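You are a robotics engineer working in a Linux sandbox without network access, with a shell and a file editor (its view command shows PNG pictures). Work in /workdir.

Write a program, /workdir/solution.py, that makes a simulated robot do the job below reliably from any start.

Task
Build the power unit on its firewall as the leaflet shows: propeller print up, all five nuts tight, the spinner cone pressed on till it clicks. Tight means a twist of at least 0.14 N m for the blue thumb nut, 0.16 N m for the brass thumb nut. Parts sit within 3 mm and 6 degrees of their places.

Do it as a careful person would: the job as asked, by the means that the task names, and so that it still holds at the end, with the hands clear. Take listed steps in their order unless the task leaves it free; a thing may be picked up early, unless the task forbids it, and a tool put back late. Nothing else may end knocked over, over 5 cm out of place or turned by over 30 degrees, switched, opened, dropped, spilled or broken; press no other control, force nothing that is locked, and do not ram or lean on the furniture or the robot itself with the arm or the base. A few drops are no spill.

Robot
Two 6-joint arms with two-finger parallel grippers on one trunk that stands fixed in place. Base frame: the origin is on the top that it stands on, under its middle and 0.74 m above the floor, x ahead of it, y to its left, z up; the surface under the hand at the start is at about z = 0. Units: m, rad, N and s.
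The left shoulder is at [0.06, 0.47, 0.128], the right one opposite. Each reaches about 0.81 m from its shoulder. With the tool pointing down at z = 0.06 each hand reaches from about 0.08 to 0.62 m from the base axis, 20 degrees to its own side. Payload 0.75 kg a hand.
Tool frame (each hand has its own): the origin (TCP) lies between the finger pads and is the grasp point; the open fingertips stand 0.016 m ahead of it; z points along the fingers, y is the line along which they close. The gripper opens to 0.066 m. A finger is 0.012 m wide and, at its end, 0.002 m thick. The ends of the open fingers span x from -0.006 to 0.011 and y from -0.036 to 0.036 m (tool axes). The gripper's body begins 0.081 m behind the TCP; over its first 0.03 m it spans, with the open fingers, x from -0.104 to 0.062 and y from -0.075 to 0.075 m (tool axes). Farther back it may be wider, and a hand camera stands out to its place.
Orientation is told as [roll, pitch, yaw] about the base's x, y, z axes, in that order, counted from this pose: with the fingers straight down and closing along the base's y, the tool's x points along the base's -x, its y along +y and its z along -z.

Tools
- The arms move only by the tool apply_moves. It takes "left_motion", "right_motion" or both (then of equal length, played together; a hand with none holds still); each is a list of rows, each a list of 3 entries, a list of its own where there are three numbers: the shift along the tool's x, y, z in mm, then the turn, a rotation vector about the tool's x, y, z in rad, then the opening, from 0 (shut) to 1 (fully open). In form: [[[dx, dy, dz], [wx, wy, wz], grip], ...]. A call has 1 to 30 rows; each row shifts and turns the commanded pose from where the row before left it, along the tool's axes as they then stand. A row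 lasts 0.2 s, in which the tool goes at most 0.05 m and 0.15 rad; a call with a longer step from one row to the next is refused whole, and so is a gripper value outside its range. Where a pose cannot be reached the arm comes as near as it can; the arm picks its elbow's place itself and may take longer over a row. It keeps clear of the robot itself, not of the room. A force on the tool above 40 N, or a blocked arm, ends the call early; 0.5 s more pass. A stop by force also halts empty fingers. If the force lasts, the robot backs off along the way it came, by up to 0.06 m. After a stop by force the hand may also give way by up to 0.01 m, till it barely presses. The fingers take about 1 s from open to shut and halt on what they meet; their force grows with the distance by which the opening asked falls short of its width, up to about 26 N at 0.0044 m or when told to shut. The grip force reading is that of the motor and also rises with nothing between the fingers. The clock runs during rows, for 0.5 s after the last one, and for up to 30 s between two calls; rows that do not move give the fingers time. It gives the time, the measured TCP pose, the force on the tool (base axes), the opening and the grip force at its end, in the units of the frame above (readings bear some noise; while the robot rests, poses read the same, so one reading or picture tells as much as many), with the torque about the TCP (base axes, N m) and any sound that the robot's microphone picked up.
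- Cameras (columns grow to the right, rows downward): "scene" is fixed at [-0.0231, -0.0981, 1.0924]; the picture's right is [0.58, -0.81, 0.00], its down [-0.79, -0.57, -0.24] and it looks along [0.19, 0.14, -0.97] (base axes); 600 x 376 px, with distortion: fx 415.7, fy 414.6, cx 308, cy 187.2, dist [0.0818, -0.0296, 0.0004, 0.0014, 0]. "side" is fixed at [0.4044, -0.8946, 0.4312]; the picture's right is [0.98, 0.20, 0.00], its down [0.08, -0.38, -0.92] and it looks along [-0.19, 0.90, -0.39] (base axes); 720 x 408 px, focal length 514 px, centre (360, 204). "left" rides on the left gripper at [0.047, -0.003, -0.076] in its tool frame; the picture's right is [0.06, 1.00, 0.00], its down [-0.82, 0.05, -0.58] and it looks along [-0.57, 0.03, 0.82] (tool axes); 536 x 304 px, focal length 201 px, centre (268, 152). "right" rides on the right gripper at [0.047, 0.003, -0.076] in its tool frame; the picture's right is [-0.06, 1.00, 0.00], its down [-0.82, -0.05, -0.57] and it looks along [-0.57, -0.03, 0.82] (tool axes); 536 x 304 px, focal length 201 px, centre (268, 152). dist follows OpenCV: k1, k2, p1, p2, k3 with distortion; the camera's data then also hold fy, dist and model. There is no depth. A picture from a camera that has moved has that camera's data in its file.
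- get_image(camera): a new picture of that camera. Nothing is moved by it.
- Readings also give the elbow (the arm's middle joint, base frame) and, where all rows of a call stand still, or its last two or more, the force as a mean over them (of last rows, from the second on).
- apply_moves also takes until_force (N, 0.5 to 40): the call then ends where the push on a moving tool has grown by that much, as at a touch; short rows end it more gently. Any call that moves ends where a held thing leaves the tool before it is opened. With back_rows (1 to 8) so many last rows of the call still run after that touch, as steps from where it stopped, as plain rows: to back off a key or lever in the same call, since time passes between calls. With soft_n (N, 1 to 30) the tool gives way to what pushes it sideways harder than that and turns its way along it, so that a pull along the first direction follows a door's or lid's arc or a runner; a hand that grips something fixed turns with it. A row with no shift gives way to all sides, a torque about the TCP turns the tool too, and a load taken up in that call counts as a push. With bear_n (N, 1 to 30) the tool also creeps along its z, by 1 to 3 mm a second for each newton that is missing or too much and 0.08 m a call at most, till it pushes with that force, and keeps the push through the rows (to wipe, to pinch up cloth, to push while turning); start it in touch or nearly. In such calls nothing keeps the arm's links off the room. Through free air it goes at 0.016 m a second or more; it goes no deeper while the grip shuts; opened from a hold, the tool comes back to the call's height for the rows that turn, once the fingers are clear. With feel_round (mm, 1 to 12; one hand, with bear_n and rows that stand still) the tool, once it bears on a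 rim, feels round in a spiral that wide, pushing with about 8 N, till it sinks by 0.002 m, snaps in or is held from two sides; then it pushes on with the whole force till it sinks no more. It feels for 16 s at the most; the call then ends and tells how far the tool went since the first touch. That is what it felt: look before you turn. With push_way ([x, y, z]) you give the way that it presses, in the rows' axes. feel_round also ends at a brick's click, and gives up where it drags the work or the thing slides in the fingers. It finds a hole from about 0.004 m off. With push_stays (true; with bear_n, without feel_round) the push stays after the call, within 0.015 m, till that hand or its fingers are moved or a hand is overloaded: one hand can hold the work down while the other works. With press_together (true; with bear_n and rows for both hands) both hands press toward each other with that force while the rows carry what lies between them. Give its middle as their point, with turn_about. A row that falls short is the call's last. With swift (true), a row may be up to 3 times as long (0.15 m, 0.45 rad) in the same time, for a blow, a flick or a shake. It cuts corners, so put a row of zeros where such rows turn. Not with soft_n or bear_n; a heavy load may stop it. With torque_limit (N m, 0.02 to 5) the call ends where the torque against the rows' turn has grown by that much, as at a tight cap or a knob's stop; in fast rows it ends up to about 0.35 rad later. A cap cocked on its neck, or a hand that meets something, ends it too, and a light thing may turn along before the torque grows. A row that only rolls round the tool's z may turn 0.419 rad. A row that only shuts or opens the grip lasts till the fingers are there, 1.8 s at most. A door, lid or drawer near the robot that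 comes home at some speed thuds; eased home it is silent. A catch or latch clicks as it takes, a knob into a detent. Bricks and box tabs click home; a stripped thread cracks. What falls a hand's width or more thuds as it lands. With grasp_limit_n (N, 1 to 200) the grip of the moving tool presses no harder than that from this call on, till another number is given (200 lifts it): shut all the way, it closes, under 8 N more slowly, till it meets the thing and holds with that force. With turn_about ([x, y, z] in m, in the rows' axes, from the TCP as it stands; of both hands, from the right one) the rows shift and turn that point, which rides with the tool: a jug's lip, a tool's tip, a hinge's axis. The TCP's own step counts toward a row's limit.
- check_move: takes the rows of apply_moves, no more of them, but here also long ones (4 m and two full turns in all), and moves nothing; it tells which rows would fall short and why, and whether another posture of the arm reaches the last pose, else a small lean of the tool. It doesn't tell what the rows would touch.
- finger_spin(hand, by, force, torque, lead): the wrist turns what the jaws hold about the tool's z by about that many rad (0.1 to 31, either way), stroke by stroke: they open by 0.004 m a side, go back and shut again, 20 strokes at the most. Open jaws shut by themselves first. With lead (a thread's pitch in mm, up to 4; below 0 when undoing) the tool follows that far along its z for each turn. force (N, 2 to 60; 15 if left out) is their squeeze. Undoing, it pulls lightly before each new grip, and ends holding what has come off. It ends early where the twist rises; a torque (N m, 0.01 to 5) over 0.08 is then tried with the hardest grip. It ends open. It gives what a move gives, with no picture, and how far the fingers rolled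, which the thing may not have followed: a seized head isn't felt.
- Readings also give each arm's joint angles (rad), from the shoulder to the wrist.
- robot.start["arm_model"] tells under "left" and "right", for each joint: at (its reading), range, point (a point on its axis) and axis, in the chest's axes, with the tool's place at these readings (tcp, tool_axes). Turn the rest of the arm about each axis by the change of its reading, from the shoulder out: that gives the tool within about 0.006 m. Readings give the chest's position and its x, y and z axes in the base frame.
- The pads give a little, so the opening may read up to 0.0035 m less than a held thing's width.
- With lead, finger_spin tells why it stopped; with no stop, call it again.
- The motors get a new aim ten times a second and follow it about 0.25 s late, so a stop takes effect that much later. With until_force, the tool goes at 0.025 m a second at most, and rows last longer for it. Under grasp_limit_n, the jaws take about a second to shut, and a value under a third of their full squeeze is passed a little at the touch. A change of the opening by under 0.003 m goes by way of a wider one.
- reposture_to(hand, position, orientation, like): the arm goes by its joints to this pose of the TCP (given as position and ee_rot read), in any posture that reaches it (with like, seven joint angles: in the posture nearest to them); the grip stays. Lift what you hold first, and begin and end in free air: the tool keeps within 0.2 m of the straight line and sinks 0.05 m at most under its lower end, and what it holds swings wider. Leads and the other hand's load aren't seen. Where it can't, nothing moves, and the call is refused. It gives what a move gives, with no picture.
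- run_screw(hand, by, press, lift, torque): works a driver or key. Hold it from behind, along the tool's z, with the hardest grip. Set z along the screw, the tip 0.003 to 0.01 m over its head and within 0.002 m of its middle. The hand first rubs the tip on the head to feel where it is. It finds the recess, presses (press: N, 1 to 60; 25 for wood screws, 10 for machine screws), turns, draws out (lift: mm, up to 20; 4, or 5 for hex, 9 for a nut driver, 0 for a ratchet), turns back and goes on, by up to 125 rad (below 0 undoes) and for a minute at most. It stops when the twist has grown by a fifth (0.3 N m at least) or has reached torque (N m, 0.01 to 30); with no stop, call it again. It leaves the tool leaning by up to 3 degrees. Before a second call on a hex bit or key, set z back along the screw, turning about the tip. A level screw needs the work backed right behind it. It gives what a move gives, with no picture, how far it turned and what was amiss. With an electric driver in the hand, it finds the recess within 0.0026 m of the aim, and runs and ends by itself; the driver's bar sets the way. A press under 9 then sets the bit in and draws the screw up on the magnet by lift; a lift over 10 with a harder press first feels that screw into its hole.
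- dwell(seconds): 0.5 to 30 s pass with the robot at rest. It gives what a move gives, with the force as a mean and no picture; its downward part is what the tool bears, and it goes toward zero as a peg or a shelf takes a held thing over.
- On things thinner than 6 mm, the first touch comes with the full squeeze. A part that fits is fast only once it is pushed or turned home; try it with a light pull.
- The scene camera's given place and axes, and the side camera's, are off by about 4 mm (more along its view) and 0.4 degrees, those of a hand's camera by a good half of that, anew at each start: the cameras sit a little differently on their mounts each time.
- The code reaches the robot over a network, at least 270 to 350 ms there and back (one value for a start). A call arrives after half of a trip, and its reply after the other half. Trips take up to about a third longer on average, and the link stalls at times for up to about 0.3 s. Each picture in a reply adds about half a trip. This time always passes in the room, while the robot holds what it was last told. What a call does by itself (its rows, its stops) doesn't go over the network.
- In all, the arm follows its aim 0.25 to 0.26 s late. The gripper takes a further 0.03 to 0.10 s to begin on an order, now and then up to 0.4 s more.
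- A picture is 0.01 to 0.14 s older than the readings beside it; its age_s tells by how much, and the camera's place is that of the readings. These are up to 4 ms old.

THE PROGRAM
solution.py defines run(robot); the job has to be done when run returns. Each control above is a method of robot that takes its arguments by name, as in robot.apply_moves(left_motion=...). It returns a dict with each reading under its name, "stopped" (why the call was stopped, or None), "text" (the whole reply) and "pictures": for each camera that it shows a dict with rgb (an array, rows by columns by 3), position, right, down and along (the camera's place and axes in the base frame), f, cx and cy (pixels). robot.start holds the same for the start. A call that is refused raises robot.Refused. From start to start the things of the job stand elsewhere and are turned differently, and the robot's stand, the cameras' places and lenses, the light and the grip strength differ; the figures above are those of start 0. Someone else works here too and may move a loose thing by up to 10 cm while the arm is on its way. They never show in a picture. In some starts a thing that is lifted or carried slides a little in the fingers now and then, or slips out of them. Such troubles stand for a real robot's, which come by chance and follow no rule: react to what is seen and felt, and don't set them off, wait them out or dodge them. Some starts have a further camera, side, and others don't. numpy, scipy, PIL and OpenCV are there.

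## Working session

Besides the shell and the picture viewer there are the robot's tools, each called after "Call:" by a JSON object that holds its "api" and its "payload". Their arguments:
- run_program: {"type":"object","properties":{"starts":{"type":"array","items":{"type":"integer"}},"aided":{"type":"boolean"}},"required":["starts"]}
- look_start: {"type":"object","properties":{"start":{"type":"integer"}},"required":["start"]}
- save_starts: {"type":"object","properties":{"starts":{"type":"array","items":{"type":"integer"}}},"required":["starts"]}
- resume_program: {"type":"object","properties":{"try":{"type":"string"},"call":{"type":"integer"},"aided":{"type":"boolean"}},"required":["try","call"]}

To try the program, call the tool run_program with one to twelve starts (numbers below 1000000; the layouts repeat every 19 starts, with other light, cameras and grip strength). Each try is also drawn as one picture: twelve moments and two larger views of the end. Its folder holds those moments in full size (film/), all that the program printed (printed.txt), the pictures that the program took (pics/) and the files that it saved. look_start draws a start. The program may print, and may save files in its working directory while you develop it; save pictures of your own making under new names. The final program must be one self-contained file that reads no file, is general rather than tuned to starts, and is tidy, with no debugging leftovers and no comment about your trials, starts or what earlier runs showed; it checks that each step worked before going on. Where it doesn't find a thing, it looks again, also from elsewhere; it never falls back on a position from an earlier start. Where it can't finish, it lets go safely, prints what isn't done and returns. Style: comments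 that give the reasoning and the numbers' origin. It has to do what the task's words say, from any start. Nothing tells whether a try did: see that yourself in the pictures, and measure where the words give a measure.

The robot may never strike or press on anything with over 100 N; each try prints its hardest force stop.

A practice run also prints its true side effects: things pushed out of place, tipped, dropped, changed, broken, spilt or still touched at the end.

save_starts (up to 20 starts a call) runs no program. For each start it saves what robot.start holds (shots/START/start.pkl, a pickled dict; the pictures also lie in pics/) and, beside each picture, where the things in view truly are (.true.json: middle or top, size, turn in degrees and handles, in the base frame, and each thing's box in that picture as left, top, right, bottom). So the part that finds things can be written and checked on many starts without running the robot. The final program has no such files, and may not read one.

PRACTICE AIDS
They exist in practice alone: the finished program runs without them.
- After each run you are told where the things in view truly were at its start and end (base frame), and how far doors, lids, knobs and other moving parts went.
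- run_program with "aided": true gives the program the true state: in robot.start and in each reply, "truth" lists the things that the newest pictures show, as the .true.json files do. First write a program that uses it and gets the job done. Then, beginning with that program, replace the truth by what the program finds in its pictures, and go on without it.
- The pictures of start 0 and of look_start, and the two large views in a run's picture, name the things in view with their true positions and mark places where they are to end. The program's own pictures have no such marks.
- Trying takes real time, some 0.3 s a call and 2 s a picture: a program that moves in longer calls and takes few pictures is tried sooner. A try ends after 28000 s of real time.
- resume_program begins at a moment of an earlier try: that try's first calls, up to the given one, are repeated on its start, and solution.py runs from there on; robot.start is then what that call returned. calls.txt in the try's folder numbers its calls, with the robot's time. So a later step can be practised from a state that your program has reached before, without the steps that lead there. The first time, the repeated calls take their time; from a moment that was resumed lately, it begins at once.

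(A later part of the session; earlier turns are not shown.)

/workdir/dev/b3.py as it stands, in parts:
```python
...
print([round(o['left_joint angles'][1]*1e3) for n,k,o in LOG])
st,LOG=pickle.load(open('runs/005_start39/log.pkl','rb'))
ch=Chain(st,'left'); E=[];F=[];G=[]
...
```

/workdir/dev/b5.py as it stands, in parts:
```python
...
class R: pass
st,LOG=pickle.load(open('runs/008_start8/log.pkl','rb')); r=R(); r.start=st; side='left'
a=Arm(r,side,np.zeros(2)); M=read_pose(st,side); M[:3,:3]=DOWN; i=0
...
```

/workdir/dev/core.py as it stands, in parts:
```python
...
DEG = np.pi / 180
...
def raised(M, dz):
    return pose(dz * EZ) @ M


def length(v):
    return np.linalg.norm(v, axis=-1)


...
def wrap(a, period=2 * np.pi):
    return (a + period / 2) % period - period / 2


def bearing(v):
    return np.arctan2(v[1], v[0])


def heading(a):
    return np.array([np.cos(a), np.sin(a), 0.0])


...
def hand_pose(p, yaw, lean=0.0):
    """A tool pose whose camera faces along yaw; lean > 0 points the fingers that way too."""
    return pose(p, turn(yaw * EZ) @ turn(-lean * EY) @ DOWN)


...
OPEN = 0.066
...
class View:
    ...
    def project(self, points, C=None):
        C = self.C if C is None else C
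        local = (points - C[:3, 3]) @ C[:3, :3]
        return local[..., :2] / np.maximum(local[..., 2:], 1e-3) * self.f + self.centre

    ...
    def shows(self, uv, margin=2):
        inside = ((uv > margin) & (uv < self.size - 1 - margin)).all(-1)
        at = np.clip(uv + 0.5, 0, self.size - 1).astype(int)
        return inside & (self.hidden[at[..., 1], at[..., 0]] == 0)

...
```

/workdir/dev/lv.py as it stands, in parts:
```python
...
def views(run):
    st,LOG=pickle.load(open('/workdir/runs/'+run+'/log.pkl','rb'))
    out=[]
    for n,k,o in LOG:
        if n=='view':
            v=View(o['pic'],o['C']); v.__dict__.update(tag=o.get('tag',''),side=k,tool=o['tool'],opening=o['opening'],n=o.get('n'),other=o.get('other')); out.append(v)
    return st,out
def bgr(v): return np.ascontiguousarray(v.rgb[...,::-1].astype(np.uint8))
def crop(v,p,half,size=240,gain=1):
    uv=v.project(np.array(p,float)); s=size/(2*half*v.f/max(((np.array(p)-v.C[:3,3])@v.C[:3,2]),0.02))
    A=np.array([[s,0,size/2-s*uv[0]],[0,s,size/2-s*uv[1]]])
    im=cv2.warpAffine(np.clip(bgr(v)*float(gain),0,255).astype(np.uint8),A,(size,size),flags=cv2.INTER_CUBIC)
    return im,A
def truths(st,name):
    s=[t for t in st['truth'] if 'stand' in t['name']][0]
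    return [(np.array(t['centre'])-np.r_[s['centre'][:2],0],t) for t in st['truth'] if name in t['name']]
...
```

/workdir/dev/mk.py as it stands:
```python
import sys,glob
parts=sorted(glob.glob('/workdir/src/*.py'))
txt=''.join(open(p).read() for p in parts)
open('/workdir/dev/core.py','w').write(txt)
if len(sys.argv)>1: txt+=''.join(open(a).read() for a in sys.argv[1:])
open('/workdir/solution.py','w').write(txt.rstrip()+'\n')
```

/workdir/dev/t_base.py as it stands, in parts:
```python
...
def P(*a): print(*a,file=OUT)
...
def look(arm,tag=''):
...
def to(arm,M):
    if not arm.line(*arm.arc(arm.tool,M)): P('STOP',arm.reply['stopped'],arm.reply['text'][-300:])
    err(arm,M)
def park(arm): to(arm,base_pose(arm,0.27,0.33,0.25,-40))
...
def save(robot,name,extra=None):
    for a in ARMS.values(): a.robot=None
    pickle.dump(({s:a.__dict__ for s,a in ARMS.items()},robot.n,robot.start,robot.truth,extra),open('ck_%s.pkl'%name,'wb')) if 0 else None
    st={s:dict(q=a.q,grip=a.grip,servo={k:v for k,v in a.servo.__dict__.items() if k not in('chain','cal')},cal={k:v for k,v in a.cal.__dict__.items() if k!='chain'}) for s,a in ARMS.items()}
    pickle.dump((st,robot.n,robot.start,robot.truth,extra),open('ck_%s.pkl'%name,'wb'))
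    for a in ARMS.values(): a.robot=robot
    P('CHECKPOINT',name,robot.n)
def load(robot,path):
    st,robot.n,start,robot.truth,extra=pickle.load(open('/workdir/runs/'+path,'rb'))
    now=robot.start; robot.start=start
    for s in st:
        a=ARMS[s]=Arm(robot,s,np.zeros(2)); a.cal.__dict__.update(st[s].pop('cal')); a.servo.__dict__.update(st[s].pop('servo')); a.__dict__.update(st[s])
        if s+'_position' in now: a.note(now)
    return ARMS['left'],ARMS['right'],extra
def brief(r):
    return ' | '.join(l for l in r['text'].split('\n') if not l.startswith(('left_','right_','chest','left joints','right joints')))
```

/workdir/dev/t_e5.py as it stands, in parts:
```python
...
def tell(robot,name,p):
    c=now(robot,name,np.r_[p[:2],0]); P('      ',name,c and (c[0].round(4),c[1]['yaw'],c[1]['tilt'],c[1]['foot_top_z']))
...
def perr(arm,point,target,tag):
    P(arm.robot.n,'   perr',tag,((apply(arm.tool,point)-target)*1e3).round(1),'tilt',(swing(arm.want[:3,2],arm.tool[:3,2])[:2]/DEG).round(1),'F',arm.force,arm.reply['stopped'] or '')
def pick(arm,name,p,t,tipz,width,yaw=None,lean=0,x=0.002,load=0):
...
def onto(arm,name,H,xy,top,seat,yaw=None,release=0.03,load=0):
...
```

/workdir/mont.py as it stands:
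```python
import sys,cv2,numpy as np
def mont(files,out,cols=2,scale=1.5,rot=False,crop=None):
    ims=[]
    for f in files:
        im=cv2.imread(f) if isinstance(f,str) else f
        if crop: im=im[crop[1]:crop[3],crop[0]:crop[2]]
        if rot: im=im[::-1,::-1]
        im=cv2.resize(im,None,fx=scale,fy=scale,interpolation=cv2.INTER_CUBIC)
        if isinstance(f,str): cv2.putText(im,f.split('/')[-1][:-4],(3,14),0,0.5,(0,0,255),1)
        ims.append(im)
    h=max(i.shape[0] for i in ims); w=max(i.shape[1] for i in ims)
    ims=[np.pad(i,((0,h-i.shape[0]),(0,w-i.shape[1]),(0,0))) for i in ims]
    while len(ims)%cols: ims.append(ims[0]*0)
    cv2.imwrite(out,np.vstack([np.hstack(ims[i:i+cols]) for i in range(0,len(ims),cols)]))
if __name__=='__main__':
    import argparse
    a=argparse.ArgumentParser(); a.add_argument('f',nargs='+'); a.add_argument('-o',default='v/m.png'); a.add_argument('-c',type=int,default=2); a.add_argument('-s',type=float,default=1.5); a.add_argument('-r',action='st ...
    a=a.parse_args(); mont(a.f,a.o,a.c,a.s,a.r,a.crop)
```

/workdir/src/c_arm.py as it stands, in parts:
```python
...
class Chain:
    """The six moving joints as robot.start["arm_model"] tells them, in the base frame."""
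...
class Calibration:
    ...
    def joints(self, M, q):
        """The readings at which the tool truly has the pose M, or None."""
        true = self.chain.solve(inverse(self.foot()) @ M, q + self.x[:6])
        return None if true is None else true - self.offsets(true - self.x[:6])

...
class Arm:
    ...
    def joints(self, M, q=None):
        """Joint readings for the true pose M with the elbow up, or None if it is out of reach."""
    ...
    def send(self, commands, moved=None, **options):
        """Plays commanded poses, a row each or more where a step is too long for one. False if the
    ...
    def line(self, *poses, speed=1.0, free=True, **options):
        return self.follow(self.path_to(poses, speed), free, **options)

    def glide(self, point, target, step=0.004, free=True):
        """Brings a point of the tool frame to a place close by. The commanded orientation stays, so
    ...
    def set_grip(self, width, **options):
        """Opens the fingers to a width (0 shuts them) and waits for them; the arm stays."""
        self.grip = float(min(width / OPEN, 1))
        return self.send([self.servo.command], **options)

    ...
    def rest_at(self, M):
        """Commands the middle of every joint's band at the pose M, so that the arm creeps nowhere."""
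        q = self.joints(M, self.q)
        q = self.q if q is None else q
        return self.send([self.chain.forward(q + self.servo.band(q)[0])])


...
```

```bash
cd /workdir; cat > dev/c1.py <<'E'
from lv import *
ims=[]
for run in ['005_start20','004_start0','004_start5','010_start8']:
    st,V=views(run)
    p,t=truths(st,'cone')[0]; print(run,p,t)
    c=[]
    for v in V:
        uv=v.project(p); d=length(p-v.C[:3,3])
        if v.shows(uv,25) and (p-v.C[:3,3])@v.C[:3,2]>0: c.append((d,v))
    c.sort(key=lambda c:c[0])
    for d,v in c[:5]:
        im,A=crop(v,p,0.05,260); cv2.putText(im,'%s %.2f %.0f'%(run[4:],d,np.degrees(np.arcsin((v.C[2,3]-p[2])/d))),(3,12),0,0.45,(0,0,255)); ims.append(im)
mont(ims,'v/m.png',5,1)
E
cd dev; timeout 200 python3 c1.py; cd ..; ls dev/v 2>/dev/null
```

```text
005_start20 [-0.21 -0.26  0.03] {'name': 'spinner cone', 'centre': [0.167, -0.218, 0.028], 'size': [0.049, 0.051, 0.056], 'yaw': -2.0, 'tilt': 0, 'foot_top_z': [0.0, 0.056]}Traceback (most recent call last):
  File "/workdir/dev/c1.py", line 5, in <module>
    p,t=truths(st,'cone')[0]; print(run,p,t)
        ~~~~~~^^^^^^^^^^^
  File "/workdir/dev/lv.py", line 20, in truths
    s=[t for t in st['truth'] if 'stand' in t['name']][0]
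                  ~~^^^^^^^^^
KeyError: 'truth'
```

```bash
cd /workdir; cat > dev/c1.py <<'E'
from lv import *
ims=[]
for run in ['005_start20','005_start39','008_start8','010_start8','010_start3']:
    st,V=views(run)
    p,t=truths(st,'cone')[0]; print(run,p,t)
    c=[]
    for v in V:
        uv=v.project(p); d=length(p-v.C[:3,3])
        if v.shows(uv,25) and (p-v.C[:3,3])@v.C[:3,2]>0: c.append((d,v))
    c.sort(key=lambda c:c[0])
    for d,v in c[:4]:
        im,A=crop(v,p,0.05,260); cv2.putText(im,'%s %.2f %.0f'%(run[4:],d,np.degrees(np.arcsin((v.C[2,3]-p[2])/d))),(3,12),0,0.45,(0,0,255)); ims.append(im)
mont(ims,'v/m.png',5,1)
E
PYTHONPATH=dev timeout 200 python3 dev/c1.py
```

```text
Traceback (most recent call last):
  File "/workdir/dev/c1.py", line 1, in <module>
    from lv import *
  File "/workdir/dev/lv.py", line 2, in <module>
    from core import *
  File "/workdir/dev/core.py", line 1, in <module>
    import cv2
ModuleNotFoundError: No module named 'cv2'
```

View /workdir/v/m.png

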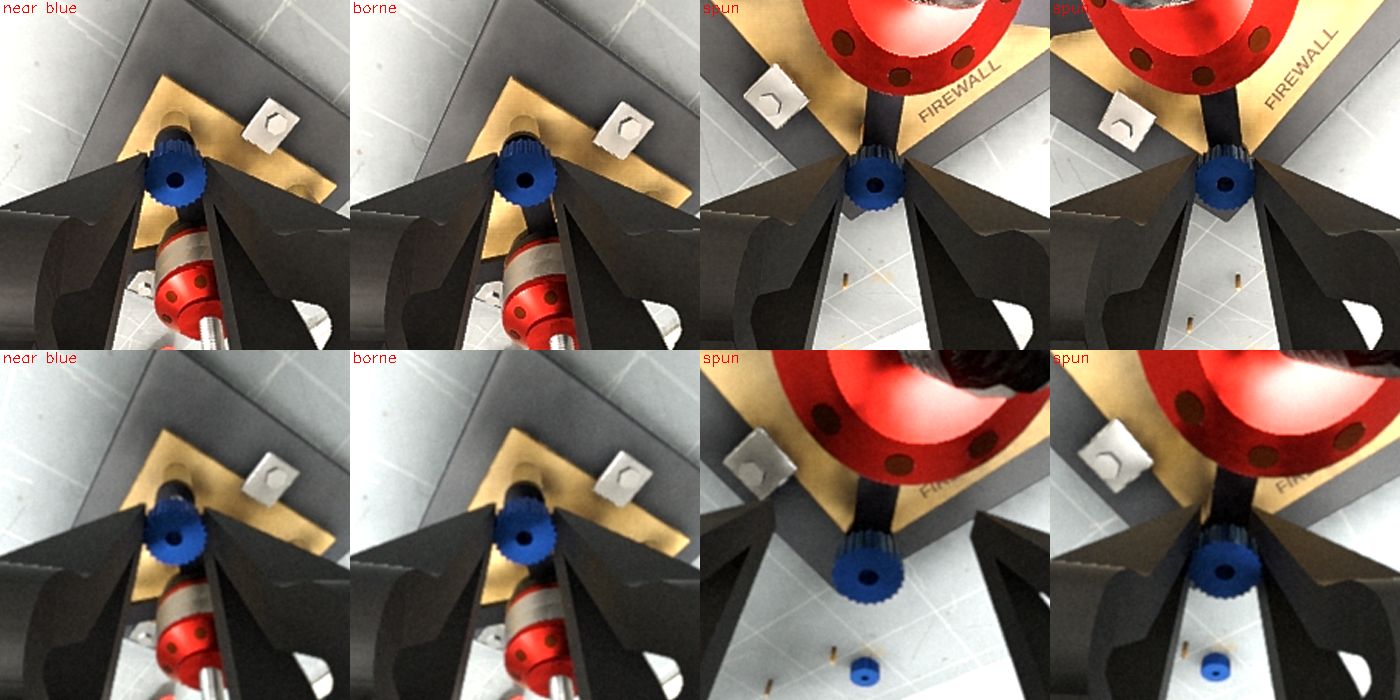

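```bash
cd /workdir; timeout 200 python3 dev/c1.py
```

```text
005_start20 [-0.21 -0.26  0.03] {'name': 'spinner cone', 'centre': [0.167, -0.218, 0.028], 'size': [0.049, 0.051, 0.056], 'yaw': -2.0, 'tilt': 0, 'foot_top_z': [0.0, 0.056]}
005_start39 [-0.21 -0.26  0.03] {'name': 'spinner cone', 'centre': [0.167, -0.218, 0.028], 'size': [0.049, 0.051, 0.056], 'yaw': -2.0, 'tilt': 0, 'foot_top_z': [0.0, 0.056]}
008_start8 [-0.13 -0.42  0.04] {'name': 'spinner cone', 'centre': [0.193, -0.432, 0.04], 'size': [0.049, 0.051, 0.056], 'yaw': -13.0, 'tilt': 0, 'foot_top_z': [0.012, 0.068]}
010_start8 [-0.13 -0.42  0.04] {'name': 'spinner cone', 'centre': [0.193, -0.432, 0.04], 'size': [0.049, 0.051, 0.056], 'yaw': -13.0, 'tilt': 0, 'foot_top_z': [0.012, 0.068]}
010_start3 [-0.11 -0.42  0.04] {'name': 'spinner cone', 'centre': [0.217, -0.426, 0.04], 'size': [0.049, 0.051, 0.056], 'yaw': -127.0, 'tilt': 0, 'foot_top_z': [0.012, 0.068]}
```

View /workdir/v/m.png

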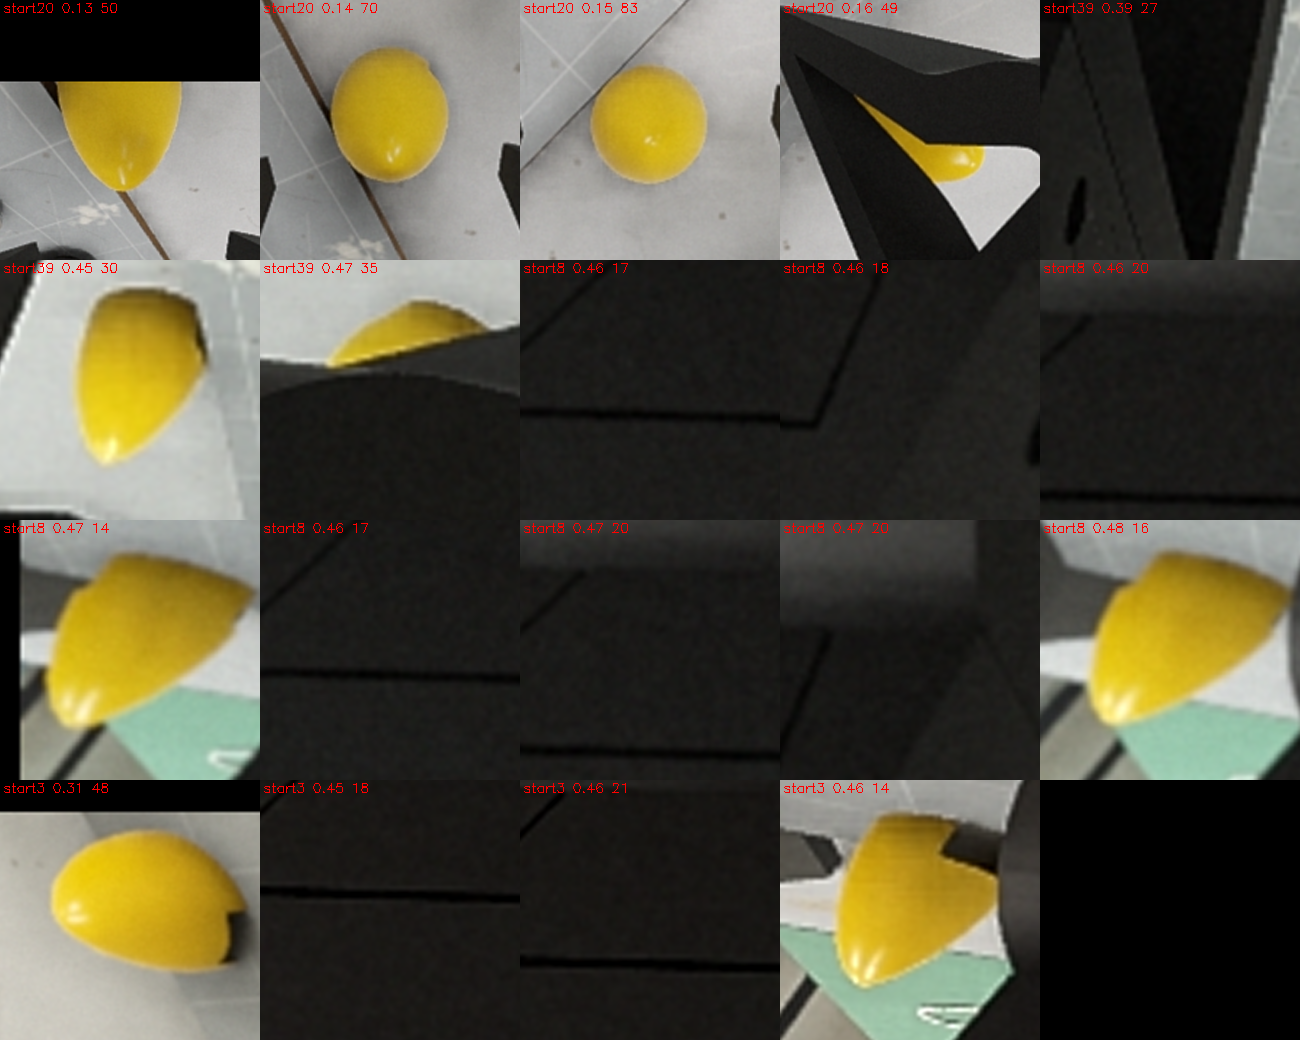

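```bash
cd /workdir; cat > dev/c2.py <<'E'
from lv import *
import json,glob,collections
c=collections.Counter()
for n in range(19):
    T=json.load(open(glob.glob(f'shots/{n}/pics/*scene*.true.json')[0]))['things']
    for t in T: c[t['name']]+=1
print(c)
mont([glob.glob(f'shots/{n}/pics/*scene.png')[0] for n in (0,2,4,5,6,9,10,13,15)],'v/m.png',3,1)
st=pickle.load(open('shots/0/start.pkl','rb')); ch=Chain(st,'left'); print(ch.low,ch.high,ch.at,ch.points,ch.axes,ch.tool)
E
timeout 200 python3 dev/c2.py
```

```text
Counter({'motor spacer': 76, 'blue thumb nut': 76, 'electric motor': 19, 'spinner backplate': 19, 'wooden propeller': 19, 'propeller washer': 19, 'brass thumb nut': 19, 'spinner cone': 19, 'firewall stand': 19, 'power unit project board': 19})
[-3.05 -1.82  0.03 -3.05 -1.83 -3.05] [3.05 1.22 3.11 3.05 2.2  3.05] [0.87 0.12 1.42 0.   1.62 0.87] [[0.06 0.47 0.08]
 [0.06 0.47 0.13]
 [0.12 0.4  0.42]
 [0.25 0.24 0.43]
 [0.31 0.17 0.43]
 [0.31 0.17 0.32]] [[ 0.    0.   -1.  ]
 [ 0.77  0.64  0.  ]
 [ 0.77  0.64  0.  ]
 [-0.64  0.77 -0.03]
 [ 0.77  0.64  0.  ]
 [ 0.01 -0.01  1.  ]] [[-1.    0.   -0.01  0.31]
 [ 0.    1.    0.01  0.17]
 [ 0.01  0.01 -1.    0.23]
 [ 0.    0.    0.    1.  ]]
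```

View /workdir/v/m.png

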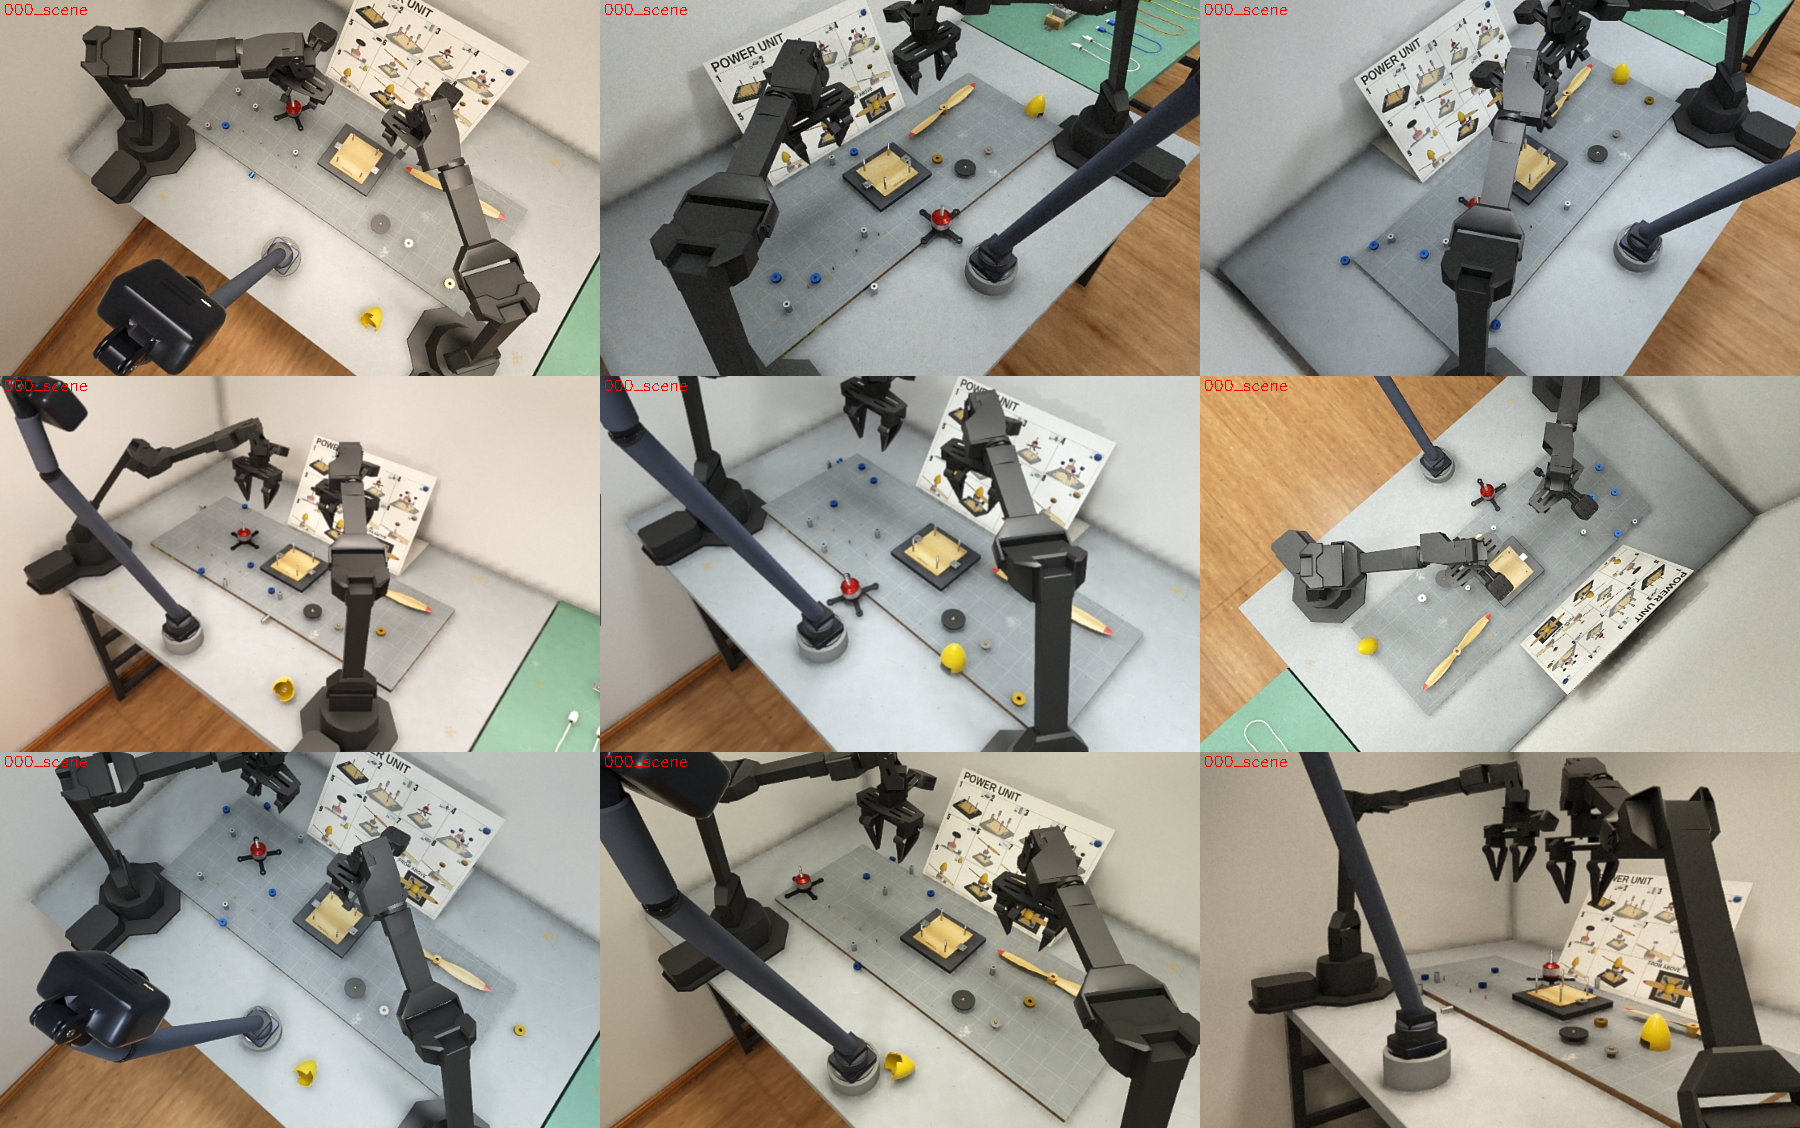

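```bash
cd /workdir; cat > dev/c2.py <<'E'
from lv import *
import json,glob,collections
for n in range(19):
    T=json.load(open(glob.glob(f'shots/{n}/pics/*scene*.true.json')[0]))['things']
    s=[t for t in T if 'stand' in t['name']][0]['centre']
    o=[]
    for t in T:
        nm=t['name'].split()[0] if t['name'].startswith(('blue','brass','elec')) else t['name'].split()[-1]
        if nm not in('spacer','blue','brass','electric','cone'): continue
        c=t['centre']
        o.append('%s(%d,%d%s)'%(dict(spacer='s',blue='b',brass='B',electric='M',cone='C')[nm],c[0]*100,c[1]*100,' t%d y%d z%d'%(t['tilt'],t['yaw'],c[2]*1000) if t['tilt']>2 else ''))
    print(n,'(%d,%d)'%(s[0]*100,s[1]*100),' '.join(o))
E
timeout 200 python3 dev/c2.py
cat > dev/t_e6.py <<'E'
def go(robot):
    L,R,_=load(robot,'010_start8/ck_brass.pkl'); arm=R
    p,t=truths(robot,'cone')[0]; out=bearing(p-arm.shoulder); foot=t['foot_top_z'][0]
    def spy(yaw,back,z,lean):
        M=hand_pose(np.r_[(p-back*heading(yaw))[:2],z],yaw,lean*DEG)
        if arm.joints(M) is None: P('no',yaw,back); return
        to(arm,M); look(arm,'cone')
    arm.line(raised(arm.tool,0.02)); arm.set_grip(OPEN)
    to(arm,hand_pose([*p[:2],0.17],out))
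    for dy in (-120,-90,-45,0,45,90,120):
        spy(out+dy*DEG,0.05,0.09,0) if abs(dy)>50 else spy(out+dy*DEG,0.0,0.1,15)
    to(arm,hand_pose([*p[:2],0.12],out))
    H=pick(arm,'cone',p,t,0.012,0.066,lambda t:out+wrap(t['yaw']*DEG-out,np.pi),x=0.003)
    P('opening',arm.opening); save(robot,'cone0',H)
    at=onto(arm,'cone',H,np.zeros(2),0.137,None,yaw=np.pi/2); pt=H[:3,3]
    for z in (0.128,0.122,0.118,0.114,0.111,0.108,0.105,0.102,0.099,0.096):
        g=np.r_[0,0,z]; ok=arm.glide(pt,g,free=False); perr(arm,pt,g,'z%.3f'%z); P(brief(arm.reply),arm.opening); look(arm,'press'); tell(robot,'cone',g)
        if not ok or 'click' in arm.reply['text'] or arm.force[2]>25: break
    save(robot,'cone1',H)
    if 'click' not in arm.reply['text']:
        for n in (10,20,30):
            arm.send([arm.servo.command]*8,bear_n=n); P(n,brief(arm.reply),arm.force); look(arm,'bear'); tell(robot,'cone',g)
            if 'click' in arm.reply['text']: break
    arm.rest_at(arm.tool); arm.set_grip(OPEN); arm.line(raised(arm.tool,0.06)); look(arm,'done'); tell(robot,'cone',g)
    park(arm); look(arm,'done')
E
python3 dev/mk.py dev/t_base.py dev/t_e5.py dev/t_e6.py
```

```text
0 (32,-1) s(24,13) s(28,30) s(30,36) s(17,37) M(34,21) b(13,19 t90 y91 z10) b(20,33) b(43,34) b(42,24) B(19,-38) C(1,-27 t118 y56 z19)
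1 (37,4) s(16,8) s(19,40) s(51,35) s(39,-14) M(46,25) b(30,29) b(49,42) b(25,21) b(24,29) B(38,-39) C(16,-21)
2 (32,-1) s(12,19) s(20,34) s(23,13) s(45,5) M(14,0) b(43,25) b(22,27) b(27,32) b(44,0) B(28,-13) C(23,-45 t18 y-7 z35)
3 (32,-1) s(14,15) s(29,38) s(16,26) s(42,32) M(17,0) b(35,12) b(27,18) b(23,35) b(46,17) B(26,-26) C(21,-42)
4 (32,-1) s(33,27) s(26,31) s(43,34) s(18,1) M(34,16) b(13,33 t48 y-15 z9) b(45,37) b(48,44) b(35,32) B(21,-40) C(32,-42)
5 (37,-6) s(43,40 t90 y180 z7) s(25,-10) s(17,-11 t90 y90 z6) s(20,5) M(38,15) b(19,14) b(26,-6) b(51,27) b(30,5) B(32,-39) C(4,-30 t118 y-35 z19)
6 (32,-1) s(18,28) s(27,13) s(37,44) s(15,19) M(11,4 t9 y-71 z47) b(27,30) b(41,29) b(43,36) b(41,43 t48 y-151 z9) B(16,-36) C(14,-22)
7 (37,4) s(34,22) s(30,23) s(23,-2) s(47,-3) M(45,22) b(29,42) b(21,24) b(16,28) b(23,16) B(36,-14) C(24,-25)
8 (32,-1) s(20,38) s(14,27) s(20,27) s(20,0) M(41,20) b(41,39) b(27,35) b(19,10) b(28,20) B(34,-24) C(19,-43)
9 (37,-6) s(51,30) s(25,0) s(44,17) s(33,-17) M(16,5 t8 y124 z47) b(32,34) b(51,24) b(41,32) b(38,27) B(25,-5) C(26,-50 t18 y-11 z35)
10 (32,4) s(35,41) s(18,27) s(45,25) s(20,38) M(35,31) b(39,47) b(14,25) b(28,21) b(48,40 t90 y-92 z10) B(38,-46) C(0,-14 t118 y-62 z19)
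11 (32,4) s(38,21) s(16,26) s(36,37) s(24,36) M(46,46) b(24,18) b(27,23) b(51,35) b(21,41) B(24,-24) C(32,-31)
12 (37,-6) s(20,11) s(26,0) s(47,0) s(21,-24) M(46,14) b(23,33) b(16,26 t180 y-157 z6) b(55,34) b(48,27) B(35,-30) C(27,-48)
13 (37,9) s(21,23) s(40,31) s(52,32) s(37,-5) M(27,49) b(18,18 t48 y-86 z9) b(48,22) b(41,40) b(53,41 t31 y-168 z9) B(36,-16) C(6,-6 t119 y-4 z19)
14 (37,-1) s(21,13) s(28,38) s(19,-6) s(30,17) M(23,3) b(20,20) b(34,23) b(47,39) b(39,18) B(35,-21) C(27,-44)
15 (37,9) s(17,21 t90 y90 z6) s(18,35) s(24,38) s(52,12) M(47,23) b(23,41) b(30,28) b(47,10) b(40,37) B(35,-4) C(36,-15)
16 (32,-1) s(12,10) s(31,42) s(13,-3) s(13,-21) M(46,27) b(48,39) b(17,25) b(25,26) b(19,18) B(32,-21) C(38,-57 t116 y104 z19)
17 (37,-6) s(34,31) s(50,29) s(23,-3) s(35,-22) M(25,34) b(26,1) b(28,13) b(22,22) b(24,9) B(21,-8) C(23,-45)
18 (37,-6) s(18,-1) s(31,14) s(19,-12) s(19,-22) M(20,6) b(30,6) b(47,37) b(33,33) b(38,32) B(20,-33) C(30,-41)
```

Call:
{"api": "resume_program", "payload": {"try": "010_start8", "call": 450, "aided": true}}

```text
start 8: the program ran to its end; ended at 871 s after 28 calls; force stops 0; side effects: none; picture: runs/011_start8/film.png
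truly, at the start (base frame, m): motor spacer middle [0.201, 0.383, 0.025], turned 170.0 degrees; motor spacer middle [0.148, 0.279, 0.025], turned -151.0 degrees; motor spacer middle [0.206, 0.277, 0.025], turned 85.0 degrees; motor spacer middle [0.2, 0.008, 0.025], turned 157.0 degrees; electric motor middle [0.411, 0.201, 0.051], turned -74.0 degrees; spinner backplate middle [0.217, -0.16, 0.024], turned -90.0 degrees; wooden propeller middle [0.397, -0.27, 0.028], turned -84.0 degrees; propeller washer middle [0.217, -0.245, 0.024], turned -90.0 degrees; blue thumb nut middle [0.411, 0.396, 0.018], turned -55.0 degrees; blue thumb nut middle [0.272, 0.358, 0.018], turned -152.0 degrees; blue thumb nut middle [0.193, 0.103, 0.018], turned 91.0 degrees; blue thumb nut middle [0.282, 0.204, 0.018], turned -101.0 degrees; brass thumb nut middle [0.341, -0.246, 0.018], turned 99.0 degrees; spinner cone middle [0.193, -0.432, 0.04], turned -13.0 degrees; firewall stand middle [0.327, -0.01, 0.044], turned -90.0 degrees; power unit project board middle [0.307, -0.01, 0.014], turned -90.0 degrees
truly, at the end (base frame, m): motor spacer middle [0.365, 0.028, 0.046], turned 145.0 degrees; motor spacer middle [0.29, 0.028, 0.046], turned -147.0 degrees; motor spacer middle [0.364, -0.045, 0.046], turned 157.0 degrees; motor spacer middle [0.291, -0.046, 0.046], turned 167.0 degrees; electric motor middle [0.327, -0.009, 0.098], turned -90.0 degrees; spinner backplate middle [0.327, -0.009, 0.105], turned -92.0 degrees; wooden propeller middle [0.327, -0.009, 0.112], turned -88.0 degrees; propeller washer middle [0.327, -0.009, 0.119], turned -86.0 degrees; blue thumb nut middle [0.29, 0.028, 0.069], turned -134.0 degrees; blue thumb nut middle [0.364, 0.028, 0.069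], turned 150.0 degrees; blue thumb nut middle [0.193, 0.103, 0.018], turned 90.0 degrees; blue thumb nut middle [0.282, 0.204, 0.018], turned -101.0 degrees; brass thumb nut middle [0.327, -0.009, 0.127], turned 118.0 degrees; spinner cone middle [0.194, -0.432, 0.04], turned -12.0 degrees; white signal plug middle [0.337, -0.792, 0.005], turned -90.0 degrees; white signal lead middle [0.23, -0.82, 0.002]
CRASH
```

```bash
cd /workdir; cut -c1-220 runs/011_start8/out.txt
```

```text
453    err  [-0.5 -0.9 -0.9] [ 1.6 -0.9  0.1] F [4.5, 1.8, 2.5] open 0.0659 [-0.1  -0.24  0.88] 
454    err  [-1.2  1.3  0.7] [ 1.1 -0.3  0. ] F [-1.2, 1.3, 4.0] open 0.0659 [-0.1  -0.23  0.92] 
455 right look cone True 73/75 True [-0.   0.2  0.2] [-0.   -0.01 -0.  ]
456    err  [2.1 1.8 2.8] [ 1.5 -0.6 -3.4] F [4.2, 2.5, -1.4] open 0.0659 [-0.16 -0.15  0.84] 
457 right look cone True 75/77 True [-0.2  0.1  0.1] [-0.  0.  0.]
STOP None nd out of reach, approached as far as the arm can: row 4 (row 4: the arm would meet the robot's body; short by 0.007 m and 0.105 rad)
right joints allow a turn about the tool's z of: [1.047, 0.0]
chest position: [0.0001, 0.0001, 0.1281]
chest axes: [[1.0, 0.0, 0.0], [0.0, 1.0, 0.0], [0.0, 0.0, 1.0]]
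458    err  [-7.4 44.9 -3.7] [ 15.    7.3 -44.7] F [3.4, 3.9, 2.2] open 0.0659 [-0.16 -0.15  0.84] 
459 right look cone True 86/90 True [0.2 0.3 0.1] [ 0.01 -0.01  0.01]
STOP None and out of reach, approached as far as the arm can: row 3 (row 3: the arm would meet the robot's body; short by 0.002 m and 0.07 rad)
right joints allow a turn about the tool's z of: [1.047, 0.0]
chest position: [0.0001, 0.0001, 0.1281]
chest axes: [[1.0, 0.0, 0.0], [0.0, 1.0, 0.0], [0.0, 0.0, 1.0]]
460    err  [-6.5 44.4 -2.2] [ 12.5  13.2 -87.6] F [4.3, 1.7, -1.0] open 0.0659 [-0.16 -0.15  0.84] 
461 right look cone True 93/98 True [0.1 0.4 0.1] [ 0.02 -0.02  0.01]
STOP None nd out of reach, approached as far as the arm can: row 4 (row 4: the arm would meet the robot's body; short by 0.002 m and 0.087 rad)
right joints allow a turn about the tool's z of: [1.222, 0.0]
chest position: [0.0001, 0.0001, 0.1281]
chest axes: [[1.0, 0.0, 0.0], [0.0, 1.0, 0.0], [0.0, 0.0, 1.0]]
462    err  [-6.5 43.6 -1. ] [   7.6   19.4 -130.5] F [3.0, 2.7, 0.8] open 0.0659 [-0.16 -0.15  0.84] 
463 right look cone True 96/100 True [0.  0.2 0.1] [ 0.01 -0.02  0.01]
STOP None and out of reach, approached as far as the arm can: row 3 (row 3: the arm would meet the robot's body; short by 0.003 m and 0.07 rad)
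right joints allow a turn about the tool's z of: [1.222, 0.0]
chest position: [0.0001, 0.0001, 0.1281]
chest axes: [[1.0, 0.0, 0.0], [0.0, 1.0, 0.0], [0.0, 0.0, 1.0]]
464    err  [-19.9  91.7   8.9] [   6.1    3.3 -177. ] F [1.7, 3.1, 0.3] open 0.0659 [-0.16 -0.15  0.84] 
465 right look cone True 96/101 True [0.1 0.1 0.1] [ 0.01 -0.01  0.01]
467    err  [-0.8  1.6  0.5] [ 0.1  0.  -0.3] F [-4.8, 0.9, -2.3] open 0.0659 [-0.15 -0.15  0.84] 
468 right look cone True 127/141 True [-0.1  0.7  0. ] [ 0.01 -0.02 -0.02]
469    err  [-0.9 -0.9 -0.7] [0.1 0.1 0.1] F [2.0, -0.7, -3.3] open 0.0659 [-0.16 -0.15  0.83] 
470    err  [-0.7 -0.5 -1.9] [-0.3  0.2 -0.4] F [-0.1, 1.0, -4.9] open 0.0659 [-0.15 -0.09  0.89] 
472    err up [-0.5 -1.4 -1. ] [-0.3  0.5 -0.2] F [-1.1, -0.9, 4.4] open 0.0659 [-0.17 -0.12  0.89] 
473 right look pre cone True 120/131 True [0.1 0.1 0.1] [ 0.02  0.   -0.  ]
474    perr g1 [-0.6 -0.2 25.2] tilt [-0.2  0.5] F [-0.7 -0.7  4.3] 
475    perr g2 [-0.8 -0.2 31. ] tilt [-0.2  0.5] F [-0.5 -1.4  3.9] 
476    err shut [-0.9  0.2 30.7] [-0.2  0.5 -0.1] F [-3.4, -0.5, 13.1] open 0.0246 [-0.17 -0.12  0.89] 
held cone [ 1.60964575  0.28413104 58.76073077] force 32.2
478 right look lift cone True 93/108 True [0.1 0.2 0.1] [ 0.    0.02 -0.01]
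opening 0.0
CHECKPOINT cone0 478
Traceback (most recent call last):
  File "solution.py", line 703, in run
    try: go(robot)
         ~~^^^^^^^
  File "solution.py", line 846, in go
    at=onto(arm,'cone',H,np.zeros(2),0.137,None,yaw=np.pi/2); pt=H[:3,3]
  File "solution.py", line 760, in onto
    to(arm,at(top+0.026)); look(arm,'over '+name); arm.want=at(0); pt=H[:3,3]
    ~~^^^^^^^^^^^^^^^^^^^
  File "solution.py", line 687, in to
    if not arm.line(*arm.arc(arm.tool,M)): P('STOP',arm.reply['stopped'],arm.reply['text'][-300:])
           ~~~~~~~~^^^^^^^^^^^^^^^^^^^^^^
  File "solution.py", line 415, in line
    return self.follow(self.path_to(poses, speed), free, **options)
                       ~~~~~~~~~~~~^^^^^^^^^^^^^^
  File "solution.py", line 410, in path_to
    raise Trouble(f"the {self.side} arm can't follow a path")
<run_path>.Trouble: the right arm can't follow a path
```

```bash
cd /workdir; cat > dev/c3.py <<'E'
from lv import *
st,LOG=pickle.load(open('runs/011_start8/log.pkl','rb'))
import re
for n,k,o in LOG:
    if n=='apply_moves':
        m=re.search(r'[^\n]*out of reach[^\n]*',o['text'])
        print(o['t'],o['right_position'],np.round(o['right_ee_rot'],2),o['right_joint angles'],m.group(0)[-110:] if m else '')
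st,V=views('011_start8')
mont([bgr(v) for v in V],'v/m.png',3,1,rot=True)
E
timeout 200 python3 dev/c3.py
```

```text
818.8 [0.3322, -0.0143, 0.2116] [0.03 0.   1.2 ] [1.023, 0.778, 0.0, 0.412, 0.028, 1.957, -0.166] 
820.3 [0.3319, -0.0144, 0.2099] [0.03 0.   1.2 ] [1.023, 0.777, 0.0, 0.421, 0.028, 1.951, -0.166] 
824.8 [0.1923, -0.4325, 0.1711] [0.04 0.   0.21] [0.22, -0.754, 0.0, 2.381, 0.038, 1.517, 0.005] 
830.1 [0.2042, -0.3835, 0.0929] [-0.03  0.02 -1.89] [0.503, -0.543, 0.0, 2.536, 0.035, 1.155, 2.377] 
833.6 [0.1816, -0.3834, 0.0948] [-0.01  0.03 -1.43] [0.574, -0.635, 0.0, 2.581, 0.037, 1.194, 1.984] 
835.9 [0.1854, -0.3885, 0.098] [ 0.03  0.03 -1.37] [0.553, -0.672, 0.0, 2.592, 0.019, 1.183, 1.92] ched as far as the arm can: row 4 (row 4: the arm would meet the robot's body; short by 0.007 m and 0.105 rad)
837.9 [0.1862, -0.389, 0.0992] [ 0.04  0.03 -1.34] [0.55, -0.684, 0.0, 2.594, 0.016, 1.182, 1.888] ached as far as the arm can: row 3 (row 3: the arm would meet the robot's body; short by 0.002 m and 0.07 rad)
840.2 [0.1862, -0.3898, 0.1002] [ 0.05  0.03 -1.32] [0.545, -0.691, 0.0, 2.594, 0.017, 1.182, 1.854] ched as far as the arm can: row 4 (row 4: the arm would meet the robot's body; short by 0.002 m and 0.087 rad)
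842.4 [0.186, -0.39, 0.1] [ 0.05  0.03 -1.32] [0.543, -0.693, 0.0, 2.595, 0.017, 1.182, 1.854] ached as far as the arm can: row 3 (row 3: the arm would meet the robot's body; short by 0.003 m and 0.07 rad)
849.9 [0.2268, -0.4639, 0.0915] [ 0.01 -0.02  2.27] [0.024, -0.531, 0.0, 2.534, 0.012, 1.162, -2.251] 
851.3 [0.2275, -0.4648, 0.0918] [ 0.01 -0.02  2.29] [0.017, -0.531, 0.0, 2.532, 0.012, 1.162, -2.281] 
857.2 [0.1918, -0.4329, 0.1204] [0.02 0.03 0.21] [0.251, -0.703, 0.0, 2.527, 0.016, 1.342, 0.038] 
860.1 [0.1951, -0.4332, 0.1792] [-0.    0.03 -0.29] [0.248, -0.724, 0.0, 2.339, 0.012, 1.555, 0.539] 
861.2 [0.1954, -0.4331, 0.1797] [-0.    0.03 -0.29] [0.248, -0.724, 0.0, 2.337, 0.012, 1.555, 0.539] 
863.7 [0.1951, -0.4341, 0.1041] [-0.01  0.04 -0.29] [0.243, -0.661, 0.0, 2.564, 0.012, 1.272, 0.531] 
866.1 [0.195, -0.433, 0.0723] [-0.01  0.04 -0.29] [0.25, -0.6, 0.0, 2.646, 0.014, 1.129, 0.534] oached as far as the arm can: row 5 (row 5: the arm would meet the robot's body; short by 0.003 m and 0.0 rad)
867.2 [0.1948, -0.433, 0.0721] [-0.01  0.04 -0.29] [0.251, -0.599, 0.0, 2.646, 0.014, 1.129, 0.534] oached as far as the arm can: row 1 (row 1: the arm would meet the robot's body; short by 0.004 m and 0.0 rad)
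868.9 [0.1946, -0.4326, 0.0719] [-0.01  0.04 -0.29] [0.253, -0.599, 0.0, 2.648, 0.014, 1.129, 0.538] 
870.7 [0.1986, -0.4322, 0.0995] [ 0.01  0.   -0.28] [0.246, -0.668, 0.0, 2.583, 0.014, 1.223, 0.522] 
```

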